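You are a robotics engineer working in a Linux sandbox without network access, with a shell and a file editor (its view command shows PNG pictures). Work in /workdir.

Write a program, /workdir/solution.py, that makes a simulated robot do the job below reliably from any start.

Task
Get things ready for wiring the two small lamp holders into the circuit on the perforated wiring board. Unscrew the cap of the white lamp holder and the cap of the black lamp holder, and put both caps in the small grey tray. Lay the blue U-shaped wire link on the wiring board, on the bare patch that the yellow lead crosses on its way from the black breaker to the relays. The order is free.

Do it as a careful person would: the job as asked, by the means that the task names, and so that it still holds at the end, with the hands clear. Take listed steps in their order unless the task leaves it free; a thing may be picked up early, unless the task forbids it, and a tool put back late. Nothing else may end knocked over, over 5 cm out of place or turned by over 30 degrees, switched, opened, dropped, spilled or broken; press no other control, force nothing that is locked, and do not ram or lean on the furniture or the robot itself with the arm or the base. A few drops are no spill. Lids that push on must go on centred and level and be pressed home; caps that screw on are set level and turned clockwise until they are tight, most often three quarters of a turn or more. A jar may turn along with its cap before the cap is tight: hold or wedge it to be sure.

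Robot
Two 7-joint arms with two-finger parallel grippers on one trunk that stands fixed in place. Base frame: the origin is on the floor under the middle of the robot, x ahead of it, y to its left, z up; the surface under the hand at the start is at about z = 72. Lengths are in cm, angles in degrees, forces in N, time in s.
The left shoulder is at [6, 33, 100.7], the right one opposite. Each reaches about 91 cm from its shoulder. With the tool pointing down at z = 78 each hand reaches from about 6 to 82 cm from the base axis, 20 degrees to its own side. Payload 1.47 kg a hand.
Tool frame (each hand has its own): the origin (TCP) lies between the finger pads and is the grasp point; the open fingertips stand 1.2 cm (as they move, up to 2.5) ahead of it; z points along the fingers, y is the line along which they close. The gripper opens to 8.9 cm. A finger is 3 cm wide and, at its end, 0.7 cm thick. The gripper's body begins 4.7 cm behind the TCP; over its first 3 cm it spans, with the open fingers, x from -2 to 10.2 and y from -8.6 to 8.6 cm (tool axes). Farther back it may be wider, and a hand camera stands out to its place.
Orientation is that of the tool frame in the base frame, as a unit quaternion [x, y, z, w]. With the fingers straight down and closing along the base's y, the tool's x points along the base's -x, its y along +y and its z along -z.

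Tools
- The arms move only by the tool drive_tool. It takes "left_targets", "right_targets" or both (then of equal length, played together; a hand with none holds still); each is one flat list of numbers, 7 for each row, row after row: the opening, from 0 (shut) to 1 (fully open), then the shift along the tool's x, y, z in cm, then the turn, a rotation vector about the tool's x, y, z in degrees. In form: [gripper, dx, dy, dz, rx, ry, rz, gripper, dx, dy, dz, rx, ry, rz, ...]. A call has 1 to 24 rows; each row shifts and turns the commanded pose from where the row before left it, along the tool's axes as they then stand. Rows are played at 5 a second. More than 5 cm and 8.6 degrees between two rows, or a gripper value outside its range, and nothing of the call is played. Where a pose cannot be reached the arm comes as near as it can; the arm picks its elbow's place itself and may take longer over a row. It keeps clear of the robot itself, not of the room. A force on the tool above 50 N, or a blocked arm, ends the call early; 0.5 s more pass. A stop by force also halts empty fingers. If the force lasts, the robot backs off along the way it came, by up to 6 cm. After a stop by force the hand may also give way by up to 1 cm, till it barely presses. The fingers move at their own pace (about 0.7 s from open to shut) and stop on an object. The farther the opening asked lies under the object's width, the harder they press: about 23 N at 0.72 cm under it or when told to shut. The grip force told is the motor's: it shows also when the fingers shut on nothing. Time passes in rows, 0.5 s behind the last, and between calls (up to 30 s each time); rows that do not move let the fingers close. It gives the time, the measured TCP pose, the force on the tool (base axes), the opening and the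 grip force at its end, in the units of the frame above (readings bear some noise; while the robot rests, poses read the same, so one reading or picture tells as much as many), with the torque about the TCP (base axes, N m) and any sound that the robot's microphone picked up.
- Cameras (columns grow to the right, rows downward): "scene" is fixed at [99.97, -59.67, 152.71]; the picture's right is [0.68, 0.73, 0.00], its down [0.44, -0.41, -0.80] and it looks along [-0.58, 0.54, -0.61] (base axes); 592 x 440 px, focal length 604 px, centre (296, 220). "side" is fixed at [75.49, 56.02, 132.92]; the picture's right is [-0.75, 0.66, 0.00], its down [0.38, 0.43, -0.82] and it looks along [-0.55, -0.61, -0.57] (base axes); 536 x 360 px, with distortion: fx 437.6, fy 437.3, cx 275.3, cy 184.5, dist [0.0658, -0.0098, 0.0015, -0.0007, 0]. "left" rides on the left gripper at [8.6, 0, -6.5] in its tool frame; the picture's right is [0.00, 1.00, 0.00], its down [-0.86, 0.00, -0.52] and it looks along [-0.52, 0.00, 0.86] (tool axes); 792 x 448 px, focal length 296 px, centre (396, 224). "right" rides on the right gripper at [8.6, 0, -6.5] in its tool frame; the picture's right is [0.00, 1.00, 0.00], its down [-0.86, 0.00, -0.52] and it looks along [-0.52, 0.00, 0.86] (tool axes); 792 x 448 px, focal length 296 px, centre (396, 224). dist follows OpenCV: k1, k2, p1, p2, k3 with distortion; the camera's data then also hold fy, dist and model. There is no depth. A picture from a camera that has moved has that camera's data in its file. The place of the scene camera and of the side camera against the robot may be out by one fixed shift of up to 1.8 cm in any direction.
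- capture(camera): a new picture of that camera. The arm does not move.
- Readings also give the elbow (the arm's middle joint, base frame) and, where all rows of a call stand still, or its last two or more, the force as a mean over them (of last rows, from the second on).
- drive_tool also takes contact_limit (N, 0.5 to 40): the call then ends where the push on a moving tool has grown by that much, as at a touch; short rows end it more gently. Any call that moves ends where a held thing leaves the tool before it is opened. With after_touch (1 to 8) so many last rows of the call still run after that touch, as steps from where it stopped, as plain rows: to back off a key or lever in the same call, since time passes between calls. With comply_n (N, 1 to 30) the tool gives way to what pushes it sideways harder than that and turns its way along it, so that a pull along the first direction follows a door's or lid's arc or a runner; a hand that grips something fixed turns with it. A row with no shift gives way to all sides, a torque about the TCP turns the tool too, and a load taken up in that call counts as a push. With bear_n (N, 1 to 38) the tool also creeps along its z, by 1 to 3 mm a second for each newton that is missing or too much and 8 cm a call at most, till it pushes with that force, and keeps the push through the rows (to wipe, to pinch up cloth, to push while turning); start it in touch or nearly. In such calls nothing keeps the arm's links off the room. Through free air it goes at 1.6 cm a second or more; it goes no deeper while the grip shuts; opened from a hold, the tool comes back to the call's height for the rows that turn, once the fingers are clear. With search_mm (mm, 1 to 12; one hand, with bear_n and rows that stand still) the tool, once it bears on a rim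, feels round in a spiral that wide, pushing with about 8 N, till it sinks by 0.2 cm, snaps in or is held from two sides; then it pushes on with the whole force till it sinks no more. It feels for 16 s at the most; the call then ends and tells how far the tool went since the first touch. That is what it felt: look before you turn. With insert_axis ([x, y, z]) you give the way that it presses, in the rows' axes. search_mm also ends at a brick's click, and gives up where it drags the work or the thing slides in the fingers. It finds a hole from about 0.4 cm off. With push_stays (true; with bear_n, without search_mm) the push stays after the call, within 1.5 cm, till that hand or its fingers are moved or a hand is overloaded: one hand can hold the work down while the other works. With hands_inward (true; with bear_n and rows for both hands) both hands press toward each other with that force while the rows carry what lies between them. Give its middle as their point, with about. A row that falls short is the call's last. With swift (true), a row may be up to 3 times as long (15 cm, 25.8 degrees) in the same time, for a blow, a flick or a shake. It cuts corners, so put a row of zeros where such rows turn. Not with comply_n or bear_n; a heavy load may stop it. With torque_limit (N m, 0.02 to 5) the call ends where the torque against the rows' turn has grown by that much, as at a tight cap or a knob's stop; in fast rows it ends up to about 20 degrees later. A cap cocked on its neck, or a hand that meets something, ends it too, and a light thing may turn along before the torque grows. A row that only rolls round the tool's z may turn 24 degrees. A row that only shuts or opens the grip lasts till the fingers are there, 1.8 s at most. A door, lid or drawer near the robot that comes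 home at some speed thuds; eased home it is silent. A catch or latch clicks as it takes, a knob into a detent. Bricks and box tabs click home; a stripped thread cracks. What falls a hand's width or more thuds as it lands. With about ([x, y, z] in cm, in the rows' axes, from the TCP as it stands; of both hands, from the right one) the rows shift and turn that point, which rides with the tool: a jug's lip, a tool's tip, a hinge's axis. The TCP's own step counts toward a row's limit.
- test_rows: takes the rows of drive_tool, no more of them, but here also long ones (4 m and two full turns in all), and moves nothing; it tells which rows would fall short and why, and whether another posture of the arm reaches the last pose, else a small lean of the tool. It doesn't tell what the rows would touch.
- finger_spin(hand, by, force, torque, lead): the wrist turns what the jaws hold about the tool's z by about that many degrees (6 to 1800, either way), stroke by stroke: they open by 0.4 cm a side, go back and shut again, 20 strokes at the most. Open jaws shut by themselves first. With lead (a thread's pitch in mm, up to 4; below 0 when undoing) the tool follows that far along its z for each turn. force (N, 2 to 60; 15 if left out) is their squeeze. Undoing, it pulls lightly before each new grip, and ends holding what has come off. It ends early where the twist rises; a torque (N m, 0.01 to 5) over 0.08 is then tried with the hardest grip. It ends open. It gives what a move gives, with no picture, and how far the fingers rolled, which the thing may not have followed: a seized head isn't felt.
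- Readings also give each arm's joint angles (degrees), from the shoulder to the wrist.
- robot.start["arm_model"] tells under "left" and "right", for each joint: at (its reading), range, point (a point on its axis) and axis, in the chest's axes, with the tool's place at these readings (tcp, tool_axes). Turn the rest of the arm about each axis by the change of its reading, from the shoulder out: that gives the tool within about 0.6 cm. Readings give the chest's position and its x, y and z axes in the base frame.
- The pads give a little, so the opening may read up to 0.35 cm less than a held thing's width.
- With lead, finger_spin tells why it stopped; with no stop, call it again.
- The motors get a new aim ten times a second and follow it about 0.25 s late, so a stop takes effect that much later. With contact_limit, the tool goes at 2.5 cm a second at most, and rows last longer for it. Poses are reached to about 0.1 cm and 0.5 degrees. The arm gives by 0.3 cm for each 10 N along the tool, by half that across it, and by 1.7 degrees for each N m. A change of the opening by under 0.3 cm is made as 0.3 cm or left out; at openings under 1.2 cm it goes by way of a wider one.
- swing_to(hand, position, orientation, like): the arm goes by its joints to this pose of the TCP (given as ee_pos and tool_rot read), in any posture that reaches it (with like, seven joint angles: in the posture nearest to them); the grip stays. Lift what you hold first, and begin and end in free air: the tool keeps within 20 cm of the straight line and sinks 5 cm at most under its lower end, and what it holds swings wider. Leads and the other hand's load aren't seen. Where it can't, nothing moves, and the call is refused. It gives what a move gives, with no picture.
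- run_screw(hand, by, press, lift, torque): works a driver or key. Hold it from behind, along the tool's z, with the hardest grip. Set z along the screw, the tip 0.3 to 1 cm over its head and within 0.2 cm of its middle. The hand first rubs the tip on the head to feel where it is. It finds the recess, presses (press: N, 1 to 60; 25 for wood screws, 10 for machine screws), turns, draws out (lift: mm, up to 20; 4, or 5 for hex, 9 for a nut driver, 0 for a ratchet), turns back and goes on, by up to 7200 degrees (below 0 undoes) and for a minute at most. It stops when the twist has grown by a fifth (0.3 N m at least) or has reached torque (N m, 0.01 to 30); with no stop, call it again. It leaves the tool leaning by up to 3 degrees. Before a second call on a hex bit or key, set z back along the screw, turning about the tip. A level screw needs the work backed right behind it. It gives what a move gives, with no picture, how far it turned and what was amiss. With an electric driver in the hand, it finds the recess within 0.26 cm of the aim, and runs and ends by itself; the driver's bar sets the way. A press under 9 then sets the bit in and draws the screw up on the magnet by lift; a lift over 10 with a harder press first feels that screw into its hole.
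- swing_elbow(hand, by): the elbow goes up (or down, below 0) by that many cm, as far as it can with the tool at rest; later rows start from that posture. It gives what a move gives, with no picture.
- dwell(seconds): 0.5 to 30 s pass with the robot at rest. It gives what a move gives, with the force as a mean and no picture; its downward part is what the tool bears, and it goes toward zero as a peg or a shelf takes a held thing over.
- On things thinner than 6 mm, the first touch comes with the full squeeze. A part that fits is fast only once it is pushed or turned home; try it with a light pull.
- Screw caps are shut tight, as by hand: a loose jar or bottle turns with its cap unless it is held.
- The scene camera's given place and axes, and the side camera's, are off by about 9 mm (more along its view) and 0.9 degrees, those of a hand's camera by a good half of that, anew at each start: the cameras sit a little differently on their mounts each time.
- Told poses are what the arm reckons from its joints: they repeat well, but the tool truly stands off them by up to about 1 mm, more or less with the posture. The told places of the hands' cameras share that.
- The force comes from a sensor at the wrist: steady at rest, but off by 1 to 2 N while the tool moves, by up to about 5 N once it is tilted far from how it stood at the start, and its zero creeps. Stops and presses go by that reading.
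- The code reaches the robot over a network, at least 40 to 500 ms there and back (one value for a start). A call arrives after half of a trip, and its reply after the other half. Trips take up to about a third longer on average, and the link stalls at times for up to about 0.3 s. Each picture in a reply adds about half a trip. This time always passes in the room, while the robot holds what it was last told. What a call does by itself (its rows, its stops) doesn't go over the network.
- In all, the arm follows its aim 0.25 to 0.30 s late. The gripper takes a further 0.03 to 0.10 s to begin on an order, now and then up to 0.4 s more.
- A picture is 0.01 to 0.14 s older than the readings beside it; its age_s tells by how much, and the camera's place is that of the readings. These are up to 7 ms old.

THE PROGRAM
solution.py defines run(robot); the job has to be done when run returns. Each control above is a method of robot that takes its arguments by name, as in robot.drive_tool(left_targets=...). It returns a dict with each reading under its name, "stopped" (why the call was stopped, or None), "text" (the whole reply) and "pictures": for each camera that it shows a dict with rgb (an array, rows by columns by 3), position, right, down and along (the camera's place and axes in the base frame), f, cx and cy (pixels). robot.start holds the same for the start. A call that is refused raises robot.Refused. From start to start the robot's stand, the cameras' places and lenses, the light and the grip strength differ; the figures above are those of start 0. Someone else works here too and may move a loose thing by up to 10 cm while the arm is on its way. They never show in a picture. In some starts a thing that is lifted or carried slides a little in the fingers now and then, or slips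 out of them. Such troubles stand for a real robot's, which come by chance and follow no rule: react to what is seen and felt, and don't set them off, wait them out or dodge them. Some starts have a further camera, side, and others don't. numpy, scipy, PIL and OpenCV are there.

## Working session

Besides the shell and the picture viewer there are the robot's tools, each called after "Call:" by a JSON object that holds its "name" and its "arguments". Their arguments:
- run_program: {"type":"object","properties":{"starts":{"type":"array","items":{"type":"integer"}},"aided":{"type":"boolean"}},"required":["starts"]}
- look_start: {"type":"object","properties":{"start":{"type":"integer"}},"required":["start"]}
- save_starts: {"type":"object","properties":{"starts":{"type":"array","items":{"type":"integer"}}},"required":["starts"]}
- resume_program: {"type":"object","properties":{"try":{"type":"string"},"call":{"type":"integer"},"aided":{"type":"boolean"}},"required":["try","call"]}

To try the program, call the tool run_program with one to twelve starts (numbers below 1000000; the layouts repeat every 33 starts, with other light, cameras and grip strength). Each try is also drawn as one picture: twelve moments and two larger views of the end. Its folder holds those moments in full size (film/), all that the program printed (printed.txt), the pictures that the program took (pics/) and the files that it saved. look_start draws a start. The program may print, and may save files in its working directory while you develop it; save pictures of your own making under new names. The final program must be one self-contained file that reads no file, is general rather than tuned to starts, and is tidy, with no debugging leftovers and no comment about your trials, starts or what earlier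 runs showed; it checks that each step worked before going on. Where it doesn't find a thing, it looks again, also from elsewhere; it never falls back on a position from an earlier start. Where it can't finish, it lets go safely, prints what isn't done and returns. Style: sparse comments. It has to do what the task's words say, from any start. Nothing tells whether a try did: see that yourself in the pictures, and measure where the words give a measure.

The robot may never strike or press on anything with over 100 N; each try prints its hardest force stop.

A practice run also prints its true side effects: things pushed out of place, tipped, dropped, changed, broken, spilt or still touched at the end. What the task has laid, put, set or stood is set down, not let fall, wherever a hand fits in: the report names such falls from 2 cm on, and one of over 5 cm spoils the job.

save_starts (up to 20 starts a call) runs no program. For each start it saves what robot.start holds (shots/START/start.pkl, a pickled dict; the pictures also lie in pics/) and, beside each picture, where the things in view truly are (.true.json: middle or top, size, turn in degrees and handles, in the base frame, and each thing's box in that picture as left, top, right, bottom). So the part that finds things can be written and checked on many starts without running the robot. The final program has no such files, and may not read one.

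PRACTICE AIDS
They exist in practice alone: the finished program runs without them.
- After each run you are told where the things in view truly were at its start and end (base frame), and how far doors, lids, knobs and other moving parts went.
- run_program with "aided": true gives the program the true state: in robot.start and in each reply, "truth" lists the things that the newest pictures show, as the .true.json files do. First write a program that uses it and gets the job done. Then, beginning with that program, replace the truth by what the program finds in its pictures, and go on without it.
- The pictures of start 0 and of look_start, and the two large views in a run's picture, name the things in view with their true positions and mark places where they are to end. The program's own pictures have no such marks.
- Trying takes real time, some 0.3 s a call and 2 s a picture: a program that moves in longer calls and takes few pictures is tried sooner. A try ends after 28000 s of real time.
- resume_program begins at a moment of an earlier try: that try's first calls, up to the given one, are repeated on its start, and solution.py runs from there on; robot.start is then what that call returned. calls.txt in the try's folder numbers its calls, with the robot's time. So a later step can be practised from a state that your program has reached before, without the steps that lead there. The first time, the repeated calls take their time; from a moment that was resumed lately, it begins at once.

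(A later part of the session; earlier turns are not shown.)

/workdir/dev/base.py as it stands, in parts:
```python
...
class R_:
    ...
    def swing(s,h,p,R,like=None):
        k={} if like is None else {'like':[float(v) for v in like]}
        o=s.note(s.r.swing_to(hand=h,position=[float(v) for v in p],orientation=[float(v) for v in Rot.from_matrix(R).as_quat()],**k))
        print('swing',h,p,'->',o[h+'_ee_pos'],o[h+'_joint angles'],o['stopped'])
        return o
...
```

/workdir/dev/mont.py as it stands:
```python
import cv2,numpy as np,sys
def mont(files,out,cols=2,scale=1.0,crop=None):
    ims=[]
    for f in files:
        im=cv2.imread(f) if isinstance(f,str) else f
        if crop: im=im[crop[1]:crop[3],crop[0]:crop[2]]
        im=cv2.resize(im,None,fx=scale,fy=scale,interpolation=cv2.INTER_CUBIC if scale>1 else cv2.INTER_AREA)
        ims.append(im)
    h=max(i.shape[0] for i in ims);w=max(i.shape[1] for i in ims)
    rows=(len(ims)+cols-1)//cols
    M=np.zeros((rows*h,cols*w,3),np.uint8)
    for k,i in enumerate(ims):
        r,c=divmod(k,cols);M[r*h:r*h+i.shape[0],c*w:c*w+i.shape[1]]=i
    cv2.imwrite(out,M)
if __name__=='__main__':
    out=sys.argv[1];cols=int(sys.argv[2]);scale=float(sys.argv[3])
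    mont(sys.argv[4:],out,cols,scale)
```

Call:
{"name": "run_program", "arguments": {"starts": [5], "aided": true}}

```text
start 5: the program ran to its end; ended at 167 s after 95 calls; force stops 0; side effects: holder black/cap is still touched; picture: runs/008_start5/film.png
truly, at the start (base frame, cm): blue wire link middle [32.3, 3.0, 72.1], turned 0.0 degrees; free corner of the practice board top [46.5, -20.0, 73.6], turned -90.0 degrees; white lamp holder middle [40.0, 25.0, 73.7], turned -90.0 degrees; black lamp holder middle [45.0, 0.0, 73.7], turned -90.0 degrees; first relay dial cover middle [49.3, -25.3, 81.4], turned to -0.0 degrees (shut 0.0, open 110.0); first relay current dial middle [49.5, -25.4, 81.1], turned to 0.0 degrees (shut 0.0, open 126.0); first relay test button middle [49.5, -26.7, 81.4], slid to -0.0 (shut 0.0, open 0.2); first relay reset button middle [48.9, -27.9, 81.2], slid to -0.0 (shut 0.0, open 0.2); feed lead relay end middle [47.0, -25.0, 79.6], turned -3.0 degrees; second relay dial cover middle [49.1, -30.0, 81.4], turned to -0.0 degrees (shut 0.0, open 110.0); second relay current dial middle [49.2, -30.1, 81.1], turned to 63.0 degrees (shut 0.0, open 126.0); second relay test button middle [49.3, -31.4, 81.4], slid to -0.0 (shut 0.0, open 0.2); yellow feed lead middle [42.0, -18.7, 77.0]; second relay reset button middle [48.6, -32.6, 81.2], slid to -0.0 (shut 0.0, open 0.2); breaker lever middle [38.1, -19.4, 76.9], turned to -22.0 degrees (shut -22.0, open 22.0); white holder cap middle [40.0, 25.0, 76.8], turned -90.0 degrees
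truly, at the end (base frame, cm): blue wire link middle [32.3, 3.0, 72.1], turned 0.0 degrees; free corner of the practice board top [46.5, -20.0, 73.6], turned -90.0 degrees; white lamp holder middle [40.0, 25.0, 73.7], turned -90.0 degrees; black lamp holder middle [45.1, -0.1, 73.7], turned -37.0 degrees; black holder cap middle [45.0, 0.0, 79.8], turned 100.0 degrees; wide orange wire link middle [43.9, 9.9, 72.5], turned 125.0 degrees; wide grey wire link middle [38.6, 9.8, 72.5], turned 102.0 degrees; grey link tray middle [38.0, 13.0, 73.1], turned 0.0 degrees; narrow yellow wire link middle [43.1, 15.0, 72.5], turned 56.0 degrees; wide white wire link middle [33.4, 9.8, 72.5], turned 79.0 degrees; feed lead breaker end middle [37.2, -16.0, 74.5], turned -89.0 degrees; narrow black wire link middle [38.0, 15.2, 72.5], turned 33.0 degrees; yellow feed lead middle [42.0, -18.7, 77.0]; charging cable plug middle [50.8, 16.1, 72.3], turned -78.0 degrees; breaker lever middle [38.1, -19.4, 76.9], turned to -22.0 degrees (shut -22.0, open 22.0); narrow red wire link middle [32.9, 15.5, 72.5], turned 10.0 degrees
truly, parts that move: first relay dial cover turns from 0 (shut) to 110 (open) degrees: -0 at the start, -0 to -0 on the way, -0 at the end; first relay current dial turns from 0 (shut) to 126 (open) degrees: 0 at the start, 0 to 0 on the way, 0 at the end; first relay test button slides from 0 (shut) to 2 (open) mm: -0 at the start, -0 to -0 on the way, -0 at the end; first relay reset button slides from 0 (shut) to 2 (open) mm: -0 at the start, -0 to -0 on the way, -0 at the end; second relay dial cover turns from 0 (shut) to 110 (open) degrees: -0 at the start, -0 to -0 on the way, -0 at the end; second relay current dial turns from 0 (shut) to 126 (open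) degrees: 63 at the start, 63 to 63 on the way, 63 at the end; second relay test button slides from 0 (shut) to 2 (open) mm: -0 at the start, -0 to -0 on the way, -0 at the end; second relay reset button slides from 0 (shut) to 2 (open) mm: -0 at the start, -0 to -0 on the way, -0 at the end
.01 w 3.53 stopped in row 3 (right hand): the force on the tool changed by as much as was asked; the commanded pose now lies on the row's line, as far along as the tool got
shut 129.1 body [45.1, 0.0, 73.7] -47.0 0 cap 77.2 0 rel -168.0 tcp [44.95, 0.06, 78.64] [0.3 0.1] F [0.0, 0.0, 0.0] T 0.01 w 3.36 
bear 131.5 body [45.2, 0.1, 73.7] -47.0 0 cap 77.1 0 rel -168.0 tcp [45.16, 0.2, 78.59] [0.6 0.3] F [-4.5, -4.0, 17.5] T 0.01 w 3.36 
turn 133.8 body [45.4, 0.2, 73.7] -42.0 0 cap 77.1 0 rel -94.0 tcp [45.35, 0.26, 78.51] [1.  0.2] F [-1.5, -2.8, 17.0] T -0.02 w 3.36 
turn 136.2 body [45.4, 0.2, 73.7] -42.0 0 cap 77.1 0 rel -14.0 tcp [45.36, 0.3, 78.42] [1.1 0.4] F [-0.3, -1.5, 18.9] T -0.01 w 3.36 
rest 137.3 body [45.4, 0.2, 73.7] -42.0 0 cap 77.1 0 rel -14.0 tcp [45.36, 0.3, 78.42] [1.1 0.4] F [-0.1, -1.6, 18.6] T 0.01 w 3.36 
lift 138.6 body [45.0, 0.0, 73.7] -41.0 0 cap 77.2 1 rel -15.0 tcp [44.96, 0.01, 78.44] [0.5 0.3] F [0.0, 0.0, 0.7] T 0.01 w 3.36 
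down 140.1 body [44.9, 0.0, 73.7] -41.0 0 cap 77.2 1 rel -15.0 tcp [44.96, 0.06, 78.44] [0.5 0.1] F [0.0, 0.2, 0.8] T 0.01 w 3.36 stopped in row 2 (right hand): the force on the tool changed by as much as was asked; the commanded pose now lies on the row's line, as far along as the tool got
shut 148.9 body [44.9, -0.1, 73.7] -42.0 0 cap 77.1 1 rel -16.0 tcp [45.04, -0.1, 78.68] [-0.   0.1] F [0.0, 0.2, 0.1] T 0.01 w 3.53 
bear 151.2 body [45.1, 0.1, 73.7] -43.0 0 cap 77.1 0 rel -15.0 tcp [45.28, 0.16, 78.66] [0.3 0.5] F [-3.1, -2.5, 18.2] T 0.01 w 3.53 
turn 153.6 body [45.2, 0.1, 73.7] -42.0 0 cap 77.1 0 rel 63.0 tcp [45.19, 0.28, 78.54] [0.5 0.6] F [-3.9, -1.3, 17.8] T -0.05 w 3.47 
turn 155.9 body [45.3, 0.1, 73.7] -39.0 0 cap 77.1 0 rel 138.0 tcp [45.15, 0.22, 78.41] [0.5 0.4] F [-3.6, -1.7, 17.1] T -0.01 w 3.47 
rest 157.0 body [45.3, 0.1, 73.7] -39.0 0 cap 77.1 0 rel 138.0 tcp [45.16, 0.22, 78.41] [0.5 0.4] F [-3.4, -1.7, 17.1] T 0.01 w 3.47 
lift 158.4 body [45.1, -0.2, 73.7] -39.0 0 cap 77.3 1 rel 138.0 tcp [45.02, -0.05, 78.57] [ 0.1 -0.2] F [-0.1, 0.1, -0.2] T 0.0 w 3.47 
down 160.0 body [45.2, -0.1, 73.7] -38.0 0 cap 77.2 1 rel 137.0 tcp [45.05, 0.01, 78.4] [ 0.1 -0.1] F [0.1, -0.1, 0.4] T 0.01 w 3.47 stopped in row 3 (right hand): the force on the tool changed by as much as was asked; the commanded pose now lies on the row's line, as far along as the tool got
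up 165.8 body [45.1, -0.1, 73.7] -37.0 0 cap 79.8 1 rel 137.0 tcp [45.01, -0.03, 81.42] [-0.2  0.3] F [0.0, -0.1, -0.2] T 0.0 w 3.53
```

```bash
cd /workdir; d=$(ls -d runs/* | tail -1); head -32 $d/printed.txt; ls $d/pics/*.png
```

```text
shut 12.4 body [45.0, 0.0, 73.7] -90.0 0 cap 76.8 0 rel 0.0 tcp [45.0, 0.02, 78.57] [ 0.2 -0.2] F [-0.1, 0.2, 0.1] T 0.01 w 3.53 
bear 14.8 body [45.1, 0.0, 73.7] -90.0 1 cap 76.9 1 rel 0.0 tcp [45.1, 0.07, 78.54] [0.3 0.1] F [-3.9, -2.1, 15.4] T 0.02 w 3.53 
turn 17.1 body [45.4, 0.0, 73.7] -74.0 0 cap 76.9 0 rel 63.0 tcp [45.38, 0.09, 78.36] [0.6 0.4] F [-1.3, -4.1, 17.7] T -0.01 w 3.53 
turn 19.4 body [45.4, 0.0, 73.7] -74.0 0 cap 76.9 0 rel 142.0 tcp [45.3, 0.07, 78.33] [ 0.5 -0.1] F [-3.3, -5.2, 17.8] T -0.02 w 3.53 
rest 20.6 body [45.4, 0.0, 73.7] -74.0 0 cap 76.9 0 rel 142.0 tcp [45.31, 0.07, 78.33] [ 0.5 -0.1] F [-3.0, -5.0, 17.7] T -0.01 w 3.53 
lift 21.9 body [45.0, -0.1, 73.8] -74.0 0 cap 77.0 0 rel 142.0 tcp [44.95, 0.02, 78.43] [-0.  -0.2] F [-0.2, 0.2, -0.1] T 0.01 w 3.53 
down 23.5 body [45.1, -0.1, 73.7] -74.0 0 cap 76.9 0 rel 142.0 tcp [45.01, 0.05, 78.34] [-0.  -0.2] F [0.0, 0.0, 0.4] T 0.01 w 3.53 stopped in row 3 (right hand): the force on the tool changed by as much as was asked; the commanded pose now lies on the row's line, as far along as the tool got
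shut 32.0 body [45.1, 0.0, 73.7] -74.0 0 cap 76.9 0 rel 143.0 tcp [45.01, 0.04, 78.69] [-0.1  0.2] F [0.2, -0.1, 0.1] T 0.01 w 3.39 
bear 34.4 body [45.1, 0.0, 73.8] -74.0 1 cap 76.9 1 rel 145.0 tcp [45.16, 0.1, 78.6] [0.2 0.3] F [-4.2, -4.1, 17.7] T -0.01 w 3.36 
turn 36.7 body [45.1, 0.0, 73.7] -73.0 0 cap 77.0 0 rel -136.0 tcp [45.12, 0.09, 78.53] [0.3 0.4] F [-3.5, -3.5, 16.3] T 0.0 w 3.36 
turn 39.0 body [45.2, 0.0, 73.7] -73.0 0 cap 77.0 0 rel -56.0 tcp [45.13, 0.1, 78.48] [0.2 0.1] F [-6.3, -6.1, 19.4] T -0.01 w 3.36 
rest 40.2 body [45.2, 0.1, 73.7] -73.0 0 cap 77.0 0 rel -56.0 tcp [45.15, 0.11, 78.47] [0.4 0.1] F [-5.8, -5.8, 19.1] T 0.0 w 3.36 
lift 41.5 body [45.0, 0.0, 73.9] -72.0 0 cap 77.2 0 rel -56.0 tcp [44.96, 0.05, 78.65] [0.1 0.1] F [0.1, -0.3, 0.1] T 0.0 w 3.36 
down 43.1 body [45.0, 0.0, 73.7] -72.0 0 cap 77.0 0 rel -56.0 tcp [44.95, 0.07, 78.47] [0.1 0.1] F [0.3, -0.3, 0.0] T 0.02 w 3.36 stopped in row 3 (right hand): the force on the tool changed by as much as was asked; the commanded pose now lies on the row's line, as far along as the tool got
shut 51.3 body [45.0, 0.0, 73.7] -73.0 0 cap 77.0 0 rel -56.0 tcp [44.97, 0.06, 78.55] [ 0.1 -0.3] F [-0.1, -0.1, 0.3] T 0.01 w 3.53 
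bear 53.6 body [45.1, 0.1, 73.8] -73.0 2 cap 77.0 2 rel -56.0 tcp [45.15, 0.11, 78.5] [ 0.3 -0.1] F [-5.1, -3.9, 18.6] T -0.01 w 3.53 
turn 56.0 body [45.1, 0.0, 73.7] -72.0 0 cap 77.0 0 rel 22.0 tcp [45.07, 0.16, 78.36] [ 0.2 -0. ] F [-4.6, -3.9, 16.6] T -0.01 w 3.53 
turn 58.3 body [45.2, 0.1, 73.7] -71.0 1 cap 77.1 1 rel 99.0 tcp [45.07, 0.15, 78.15] [ 0.1 -0.1] F [-5.5, -4.5, 16.4] T -0.02 w 3.47 
rest 59.4 body [45.2, 0.1, 73.7] -71.0 1 cap 77.1 1 rel 99.0 tcp [45.07, 0.16, 78.14] [ 0.2 -0. ] F [-5.3, -4.6, 16.3] T -0.01 w 3.47 
lift 60.8 body [45.0, -0.1, 74.0] -71.0 1 cap 77.4 1 rel 99.0 tcp [44.96, -0.01, 78.43] [-0.  -0.2] F [0.1, 0.0, 0.1] T 0.01 w 3.47 
down 62.5 body [45.1, 0.0, 73.7] -71.0 1 cap 77.1 1 rel 99.0 tcp [45.01, 0.02, 78.16] [ 0.1 -0.2] F [0.3, 0.0, 0.2] T 0.02 w 3.47 stopped in row 4 (right hand): the force on the tool changed by as much as was asked; the commanded pose now lies on the row's line, as far along as the tool got
shut 70.7 body [45.1, 0.0, 73.7] -71.0 0 cap 77.1 0 rel 99.0 tcp [45.02, 0.07, 78.53] [ 0.1 -0.1] F [0.0, 0.2, 0.3] T 0.01 w 3.44 
bear 73.0 body [45.1, 0.1, 73.7] -71.0 1 cap 77.1 1 rel 101.0 tcp [45.14, 0.11, 78.41] [0.3 0.1] F [-4.9, -3.6, 17.5] T -0.01 w 3.44 
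turn 75.4 body [45.1, 0.1, 73.7] -70.0 0 cap 77.1 0 rel -175.0 tcp [45.15, 0.23, 78.21] [0.4 0. ] F [-4.4, -3.0, 17.3] T 0.0 w 3.36 
turn 77.7 body [45.3, 0.0, 73.7] -65.0 0 cap 77.1 0 rel -100.0 tcp [45.2, 0.17, 78.16] [ 0.5 -0.1] F [-4.7, -4.8, 18.0] T -0.03 w 3.36 
rest 78.8 body [45.3, 0.0, 73.7] -65.0 0 cap 77.1 0 rel -100.0 tcp [45.2, 0.17, 78.16] [0.5 0. ] F [-4.6, -4.2, 17.7] T -0.01 w 3.36 
lift 80.2 body [45.2, 0.0, 73.7] -65.0 0 cap 77.3 0 rel -100.0 tcp [44.97, -0.0, 78.35] [0.5 0. ] F [0.4, 0.1, 0.0] T 0.01 w 3.36 
down 81.8 body [45.2, 0.0, 73.7] -65.0 0 cap 77.1 0 rel -100.0 tcp [45.0, 0.07, 78.15] [ 0.5 -0.1] F [0.2, -0.1, 0.0] T 0.01 w 3.36 stopped in row 3 (right hand): the force on the tool changed by as much as was asked; the commanded pose now lies on the row's line, as far along as the tool got
shut 90.0 body [45.2, 0.0, 73.7] -65.0 0 cap 77.1 0 rel -100.0 tcp [44.99, 0.04, 78.56] [-0.2 -0.2] F [-0.1, 0.2, 0.2] T 0.02 w 3.53 
bear 92.3 body [45.2, 0.0, 73.7] -65.0 1 cap 77.2 1 rel -101.0 tcp [45.12, 0.12, 78.53] [0.1 0.1] F [-3.7, -3.2, 16.2] T 0.0 w 3.53 
turn 94.6 body [45.5, 0.2, 73.7] -51.0 0 cap 77.1 0 rel -37.0 tcp [45.44, 0.18, 78.32] [0.5 0.1] F [1.1, -1.8, 14.1] T -0.02 w 3.47 
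turn 97.0 body [45.5, 0.2, 73.7] -49.0 0 cap 77.1 0 rel 33.0 tcp [45.4, 0.26, 77.9] [0.5 0.4] F [1.2, -0.4, 14.7] T 0.0 w 3.39 
runs/008_start5/pics/000_left.png
runs/008_start5/pics/000_right.png
runs/008_start5/pics/000_scene.png
runs/008_start5/pics/000_side.png
runs/008_start5/pics/005_right.png
runs/008_start5/pics/015_right.png
runs/008_start5/pics/030_right.png
runs/008_start5/pics/044_right.png
runs/008_start5/pics/058_right.png
runs/008_start5/pics/072_right.png
runs/008_start5/pics/086_right.png
runs/008_start5/pics/099_right.png
runs/008_start5/pics/112_right.png
runs/008_start5/pics/118_right.png
runs/008_start5/pics/119_scene.png
```

```bash
cd /workdir; d=runs/008_start5/pics; python3 - <<'E'
import sys;sys.path.insert(0,'dev')
from mont import *
d='runs/008_start5/pics/'
g=lambda f:(255*(cv2.imread(d+f)/255.)**0.6).astype(np.uint8)
mont([g(f) for f in ['005_right.png','015_right.png','044_right.png','058_right.png','112_right.png','118_right.png']],'viz/a.png',3,2,crop=(266,100,526,400))
E
```

```text
(no output)
```

View /workdir/viz/a.png

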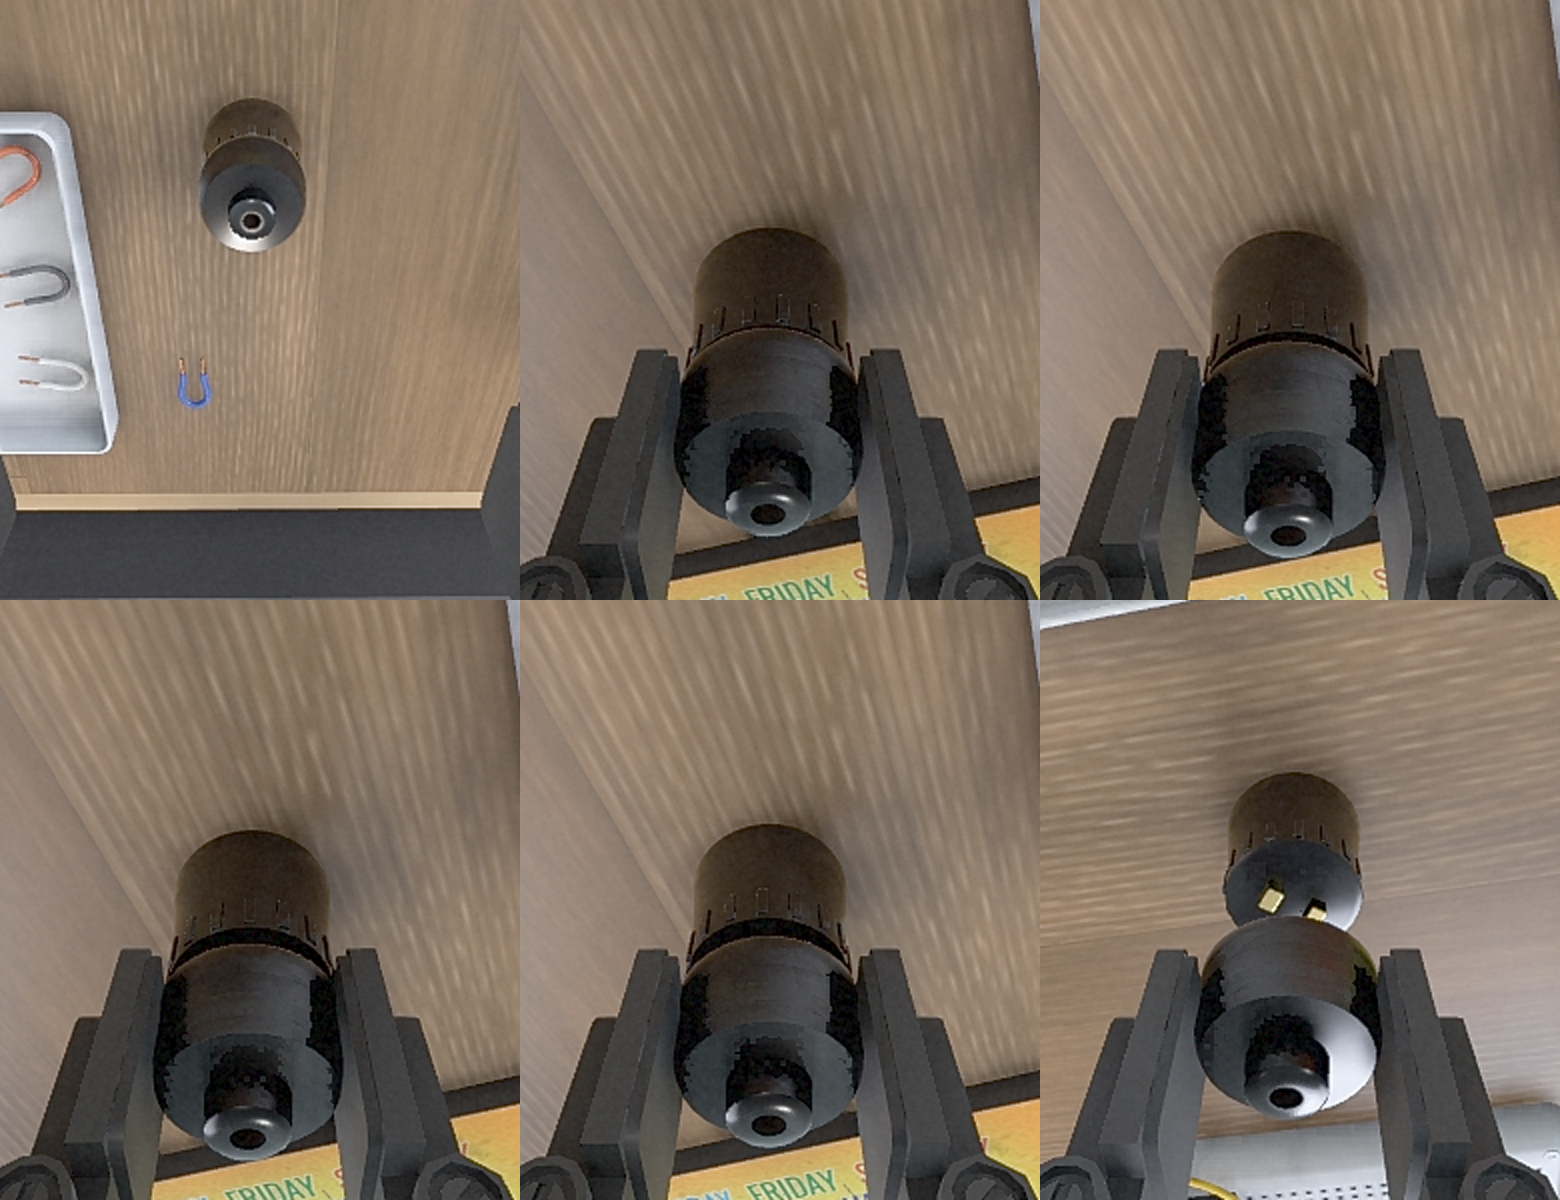

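```bash
cd /workdir; cat > dev/util.py <<'E'
import json,glob,sys,pickle,numpy as np,cv2
sys.path.insert(0,'/workdir/dev');from mont import mont
np.set_printoptions(precision=2,suppress=True,linewidth=160)
def load(f):
    c=json.load(open(f[:-4]+'.json'));c={k:np.array(v) if isinstance(v,list) else v for k,v in c.items()};c['bgr']=cv2.imread(f);c['rgb']=c['bgr'][...,::-1].copy();return c
def proj(c,P):
    d=np.asarray(P)-c['position'];z=np.maximum(d@c['along'],1e-3);return np.stack([c['cx']+c['f']*(d@c['right'])/z,c['cy']+c['f']*(d@c['down'])/z],-1)
def rect(c,z,x0,x1,y0,y1,S,grid=5):
    X,Y=np.meshgrid(np.arange(x0*S,x1*S)/S,np.arange(y0*S,y1*S)/S,indexing='ij')
    m=proj(c,np.stack([X,Y,X*0+z],-1)).astype(np.float32)-0.5
    im=cv2.remap(c['bgr'],m[...,0],m[...,1],cv2.INTER_CUBIC)
    if grid:
        for x in range(int(np.ceil(x0/grid))*grid,int(x1),grid):
            cv2.line(im,(0,int((x-x0)*S)),(im.shape[1],int((x-x0)*S)),(0,255,0),1);cv2.putText(im,str(x),(0,int((x-x0)*S)),0,0.45,(0,0,255))
        for y in range(int(np.ceil(y0/grid))*grid,int(y1),grid):
            cv2.line(im,(int((y-y0)*S),0),(int((y-y0)*S),im.shape[0]),(0,255,0),1);cv2.putText(im,str(y),(int((y-y0)*S),12),0,0.45,(0,0,255))
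    return im
def truth(s):
    T={}
    for f in glob.glob(f'/workdir/shots/{s}/pics/*.true.json'):
        for t in json.load(open(f))['things']: T[t['name']]=t
    return T
E
python3 - <<'E'
exec(open('dev/util.py').read())
a=rect(load('shots/2/pics/000_left.png'),72,15,75,-50,70,12,10)
b=rect(load('shots/2/pics/000_right.png'),73.6,28,58,-45,-10,24,5)
mont([a,b],'viz/a.png',1,1)
for s in (1,4,7,10,13,9):
    d=pickle.load(open(f'shots/{s}/start.pkl','rb'));print(s,d['left_ee_pos'],d['left_elbow'],d['left_joint angles'],d['right_joint angles'])
E
```

```text
1 [47.91, 11.81, 102.87] [9.91, 30.91, 130.09] [21.0, -1.7, 5.8, 108.7, 0.2, 73.1, -153.4] [80.8, -32.5, -48.0, 123.5, -23.9, 80.4, -138.1]
4 [37.68, 10.68, 109.4] [5.2, 38.1, 129.99] [60.3, -18.8, -20.6, 113.8, -6.5, 83.9, -138.6] [102.5, -37.5, -71.0, 116.3, -35.8, 80.0, -136.9]
7 [37.11, 12.49, 108.47] [4.49, 39.81, 129.6] [60.9, -22.4, -22.0, 117.9, -8.3, 83.1, -138.6] [77.0, -38.1, -42.4, 118.6, -24.6, 91.4, -139.2]
10 [44.36, 13.18, 106.0] [7.6, 34.9, 130.41] [56.4, -10.5, -26.5, 111.6, -4.7, 77.8, -148.7] [-73.7, 25.8, 97.6, 112.0, -26.7, 73.5, -147.1]
13 [42.74, 17.78, 102.28] [4.3, 36.09, 130.3] [39.0, -16.2, -14.7, 123.8, -4.3, 71.9, -153.8] [83.1, -26.7, -47.8, 114.3, -19.6, 84.6, -139.7]
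9 [48.29, 36.44, 102.57] [7.0, 25.49, 129.5] [-64.4, -18.5, 52.6, 118.0, 15.2, 74.0, 162.5] [35.6, -6.4, -6.2, 115.3, -0.8, 71.0, -150.3]
```

View /workdir/viz/a.png

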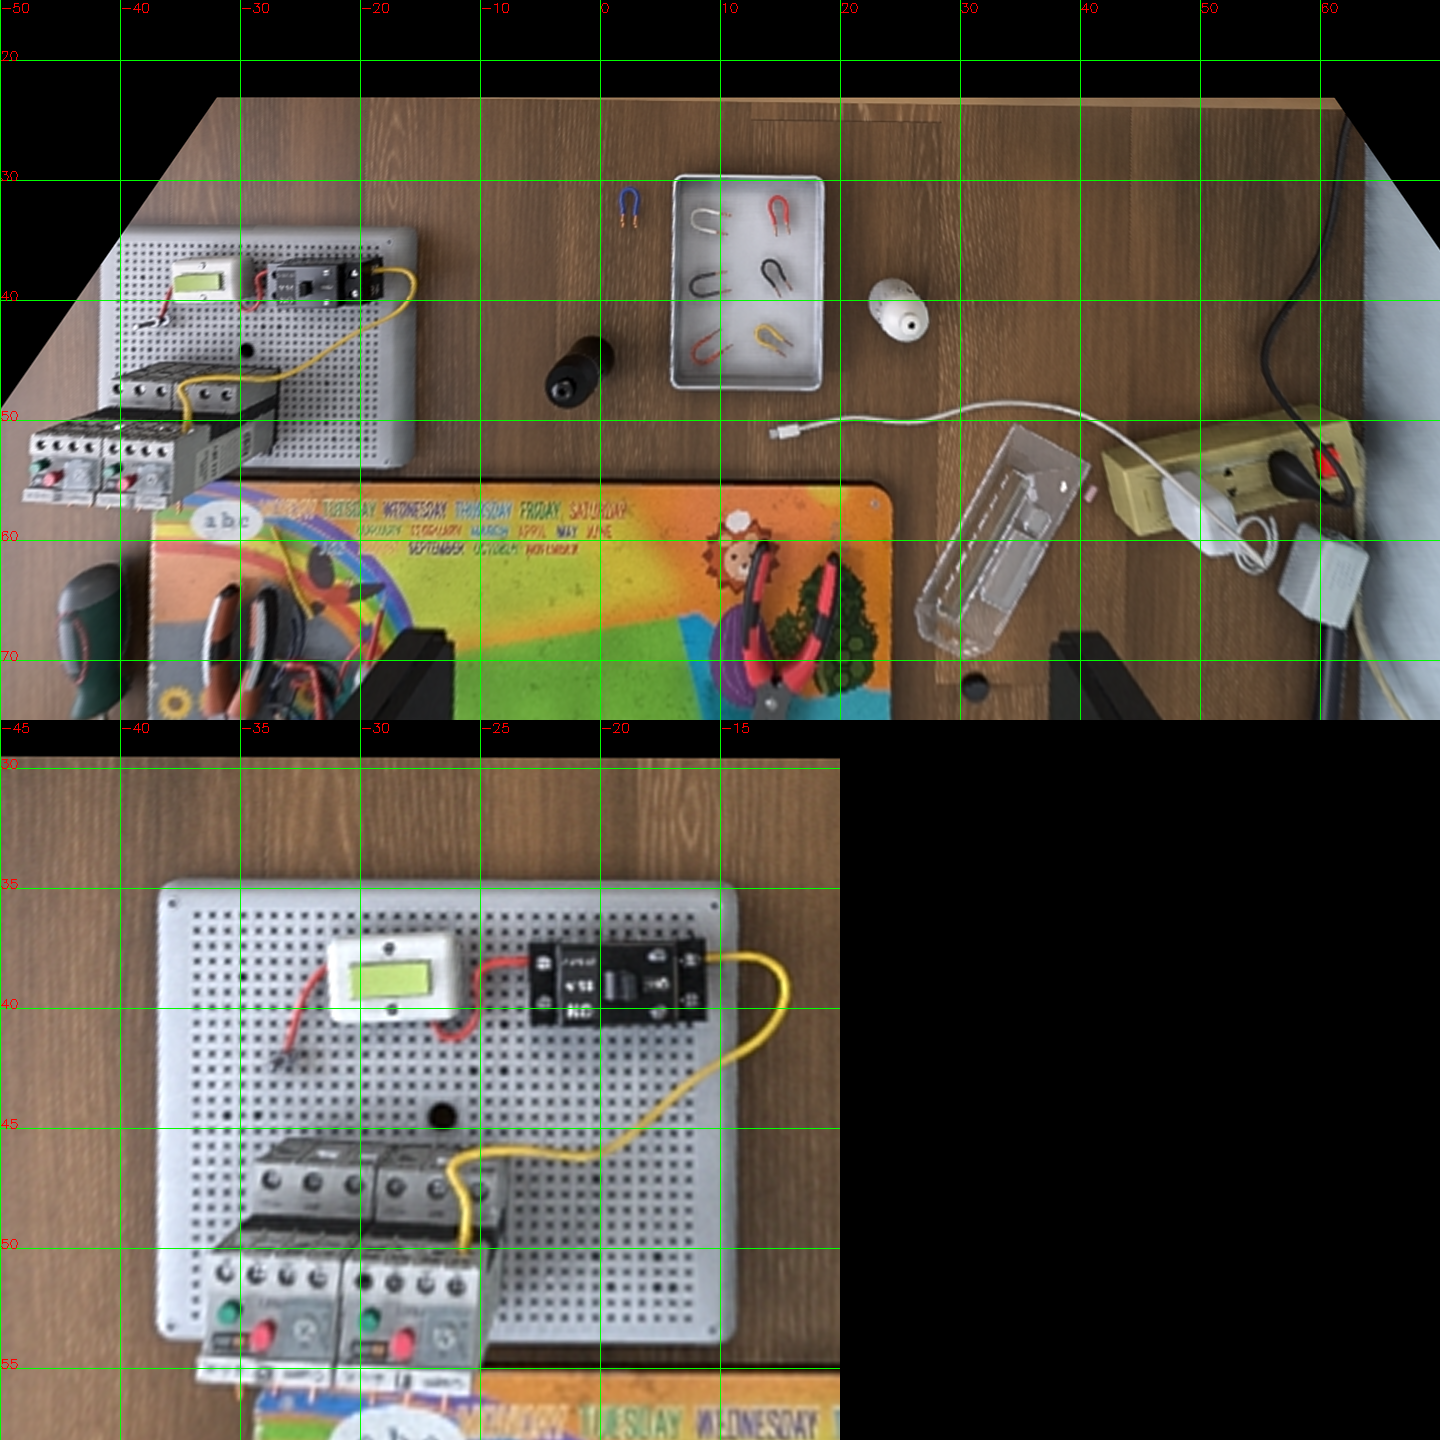

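```bash
cd /workdir; python3 - <<'E'
exec(open('dev/util.py').read())
from scipy.spatial.transform import Rotation as Rot
S=set();ims=[]
for s in range(40):
    d=pickle.load(open(f'shots/{s}/start.pkl','rb'))
    for h in('left','right'):
        c=d['pictures'][h];R=Rot.from_quat(d[h+'_tool_rot']).as_matrix()
        S.add((c['f'],c['cx'],c['cy'],c['rgb'].shape,'dist' in c,tuple(np.round(R.T@(c['position']-d[h+'_ee_pos']),1)),round(d[h+'_gripper_width'],2)))
        if h=='right' and s<12:
            im=(255*(c['rgb'][...,::-1]/255.)**0.6).astype(np.uint8)[270:,130:660]
            ims.append(im)
print(S)
print(sorted({(d['pictures'][k]['rgb'].shape,d['pictures'][k]['f'],k) for s in range(10) for d in [pickle.load(open(f'shots/{s}/start.pkl','rb'))] for k in('scene','side')}))
mont(ims,'viz/a.png',3,1.2)
ims=[cv2.imread(f'shots/{s}/pics/000_left.png')[:300,100:600] for s in range(4,40)]
mont(ims,'viz/b.png',6,0.65)
E
```

```text
{(295.6, 396.0, 224.0, (448, 792, 3), False, (np.float64(8.7), np.float64(-0.1), np.float64(-6.5)), 8.88), (295.6, 396.0, 224.0, (448, 792, 3), False, (np.float64(8.7), np.float64(0.1), np.float64(-6.5)), 8.89), (295.6, 396.0, 224.0, (448, 792, 3), False, (np.float64(8.6), np.float64(0.1), np.float64(-6.4)), 8.87), (295.6, 396.0, 224.0, (448, 792, 3), False, (np.float64(8.7), np.float64(0.0), np.float64(-6.4)), 8.88), (295.6, 396.0, 224.0, (448, 792, 3), False, (np.float64(8.7), np.float64(-0.1), np.float64(-6.4)), 8.88), (295.6, 396.0, 224.0, (448, 792, 3), False, (np.float64(8.6), np.float64(-0.1), np.float64(-6.4)), 8.88), (295.6, 396.0, 224.0, (448, 792, 3), False, (np.float64(8.7), np.float64(-0.0), np.float64(-6.5)), 8.89), (295.6, 396.0, 224.0, (448, 792, 3), False, (np.float64(8.3), np.float64(-0.0), np.float64(-5.8)), 8.89), (295.6,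 396.0, 224.0, (448, 792, 3), False, (np.float64(8.6), np.float64(0.0), np.float64(-6.5)), 8.88), (295.6, 396.0, 224.0, (448, 792, 3), False, (np.float64(8.5), np.float64(0.1), np.float64(-6.5)), 8.87), (295.6, 396.0, 224.0, (448, 792, 3), False, (np.float64(8.6), np.float64(0.1), np.float64(-6.4)), 8.88), (295.6, 396.0, 224.0, (448, 792, 3), False, (np.float64(8.8), np.float64(0.0), np.float64(-6.5)), 8.88), (295.6, 396.0, 224.0, (448, 792, 3), False, (np.float64(8.7), np.float64(-0.0), np.float64(-6.5)), 8.87), (295.6, 396.0, 224.0, (448, 792, 3), False, (np.float64(8.6), np.float64(0.0), np.float64(-6.4)), 8.9), (295.6, 396.0, 224.0, (448, 792, 3), False, (np.float64(8.5), np.float64(0.1), np.float64(-6.2)), 8.88), (295.6, 396.0, 224.0, (448, 792, 3), False, (np.float64(8.5), np.float64(0.1), np.float64(-6.5)), 8.88), (295.6, 396.0, 224.0, (448, 792, 3), False, (np.float64(8.7), np.float64(0.1), np.float64(-6.5)), 8.88), (295.6, 396.0, 224.0, (448, 792, 3), False, (np.float64(8.8), np.float64(0.1), np.float64(-6.5)), 8.88), (295.6, 396.0, 224.0, (448, 792, 3), False, (np.float64(8.6), np.float64(0.1), np.float64(-6.5)), 8.87), (295.6, 396.0, 224.0, (448, 792, 3), False, (np.float64(8.7), np.float64(-0.0), np.float64(-6.3)), 8.89), (295.6, 396.0, 224.0, (448, 792, 3), False, (np.float64(8.7), np.float64(-0.0), np.float64(-6.5)), 8.88), (295.6, 396.0, 224.0, (448, 792, 3), False, (np.float64(8.6), np.float64(0.1), np.float64(-6.5)), 8.88), (295.6, 396.0, 224.0, (448, 792, 3), False, (np.float64(8.6), np.float64(-0.1), np.float64(-6.5)), 8.89), (295.6, 396.0, 224.0, (448, 792, 3), False, (np.float64(8.6), np.float64(0.0), np.float64(-6.4)), 8.89), (295.6, 396.0, 224.0, (448, 792, 3), False, (np.float64(8.6), np.float64(-0.1), np.float64(-6.5)), 8.87), (295.6, 396.0, 224.0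, (448, 792, 3), False, (np.float64(8.7), np.float64(-0.0), np.float64(-6.3)), 8.88), (295.6, 396.0, 224.0, (448, 792, 3), False, (np.float64(8.6), np.float64(-0.0), np.float64(-6.4)), 8.87), (295.6, 396.0, 224.0, (448, 792, 3), False, (np.float64(8.7), np.float64(-0.1), np.float64(-6.5)), 8.89), (295.6, 396.0, 224.0, (448, 792, 3), False, (np.float64(8.6), np.float64(-0.0), np.float64(-6.3)), 8.88), (295.6, 396.0, 224.0, (448, 792, 3), False, (np.float64(8.7), np.float64(0.0), np.float64(-6.4)), 8.89), (295.6, 396.0, 224.0, (448, 792, 3), False, (np.float64(8.7), np.float64(0.1), np.float64(-6.5)), 8.9), (295.6, 396.0, 224.0, (448, 792, 3), False, (np.float64(8.5), np.float64(0.0), np.float64(-6.5)), 8.88), (295.6, 396.0, 224.0, (448, 792, 3), False, (np.float64(8.6), np.float64(-0.1), np.float64(-6.5)), 8.88), (295.6, 396.0, 224.0, (448, 792, 3), False, (np.float64(8.6), np.float64(0.0), np.float64(-6.4)), 8.88), (295.6, 396.0, 224.0, (448, 792, 3), False, (np.float64(8.6), np.float64(0.1), np.float64(-6.4)), 8.89), (295.6, 396.0, 224.0, (448, 792, 3), False, (np.float64(8.5), np.float64(-0.1), np.float64(-6.5)), 8.89), (295.6, 396.0, 224.0, (448, 792, 3), False, (np.float64(8.7), np.float64(0.0), np.float64(-6.4)), 8.87)}
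[((360, 536, 3), 370.2, 'side'), ((360, 536, 3), 381.5, 'side'), ((360, 536, 3), 437.6, 'side'), ((360, 536, 3), 470.9, 'side'), ((360, 536, 3), 474.6, 'side'), ((360, 536, 3), 486.2, 'side'), ((360, 536, 3), 487.1, 'side'), ((440, 592, 3), 468.1, 'scene'), ((440, 592, 3), 528.0, 'scene'), ((440, 592, 3), 538.8, 'scene'), ((440, 592, 3), 566.1, 'scene'), ((440, 592, 3), 604.4, 'scene')]
```

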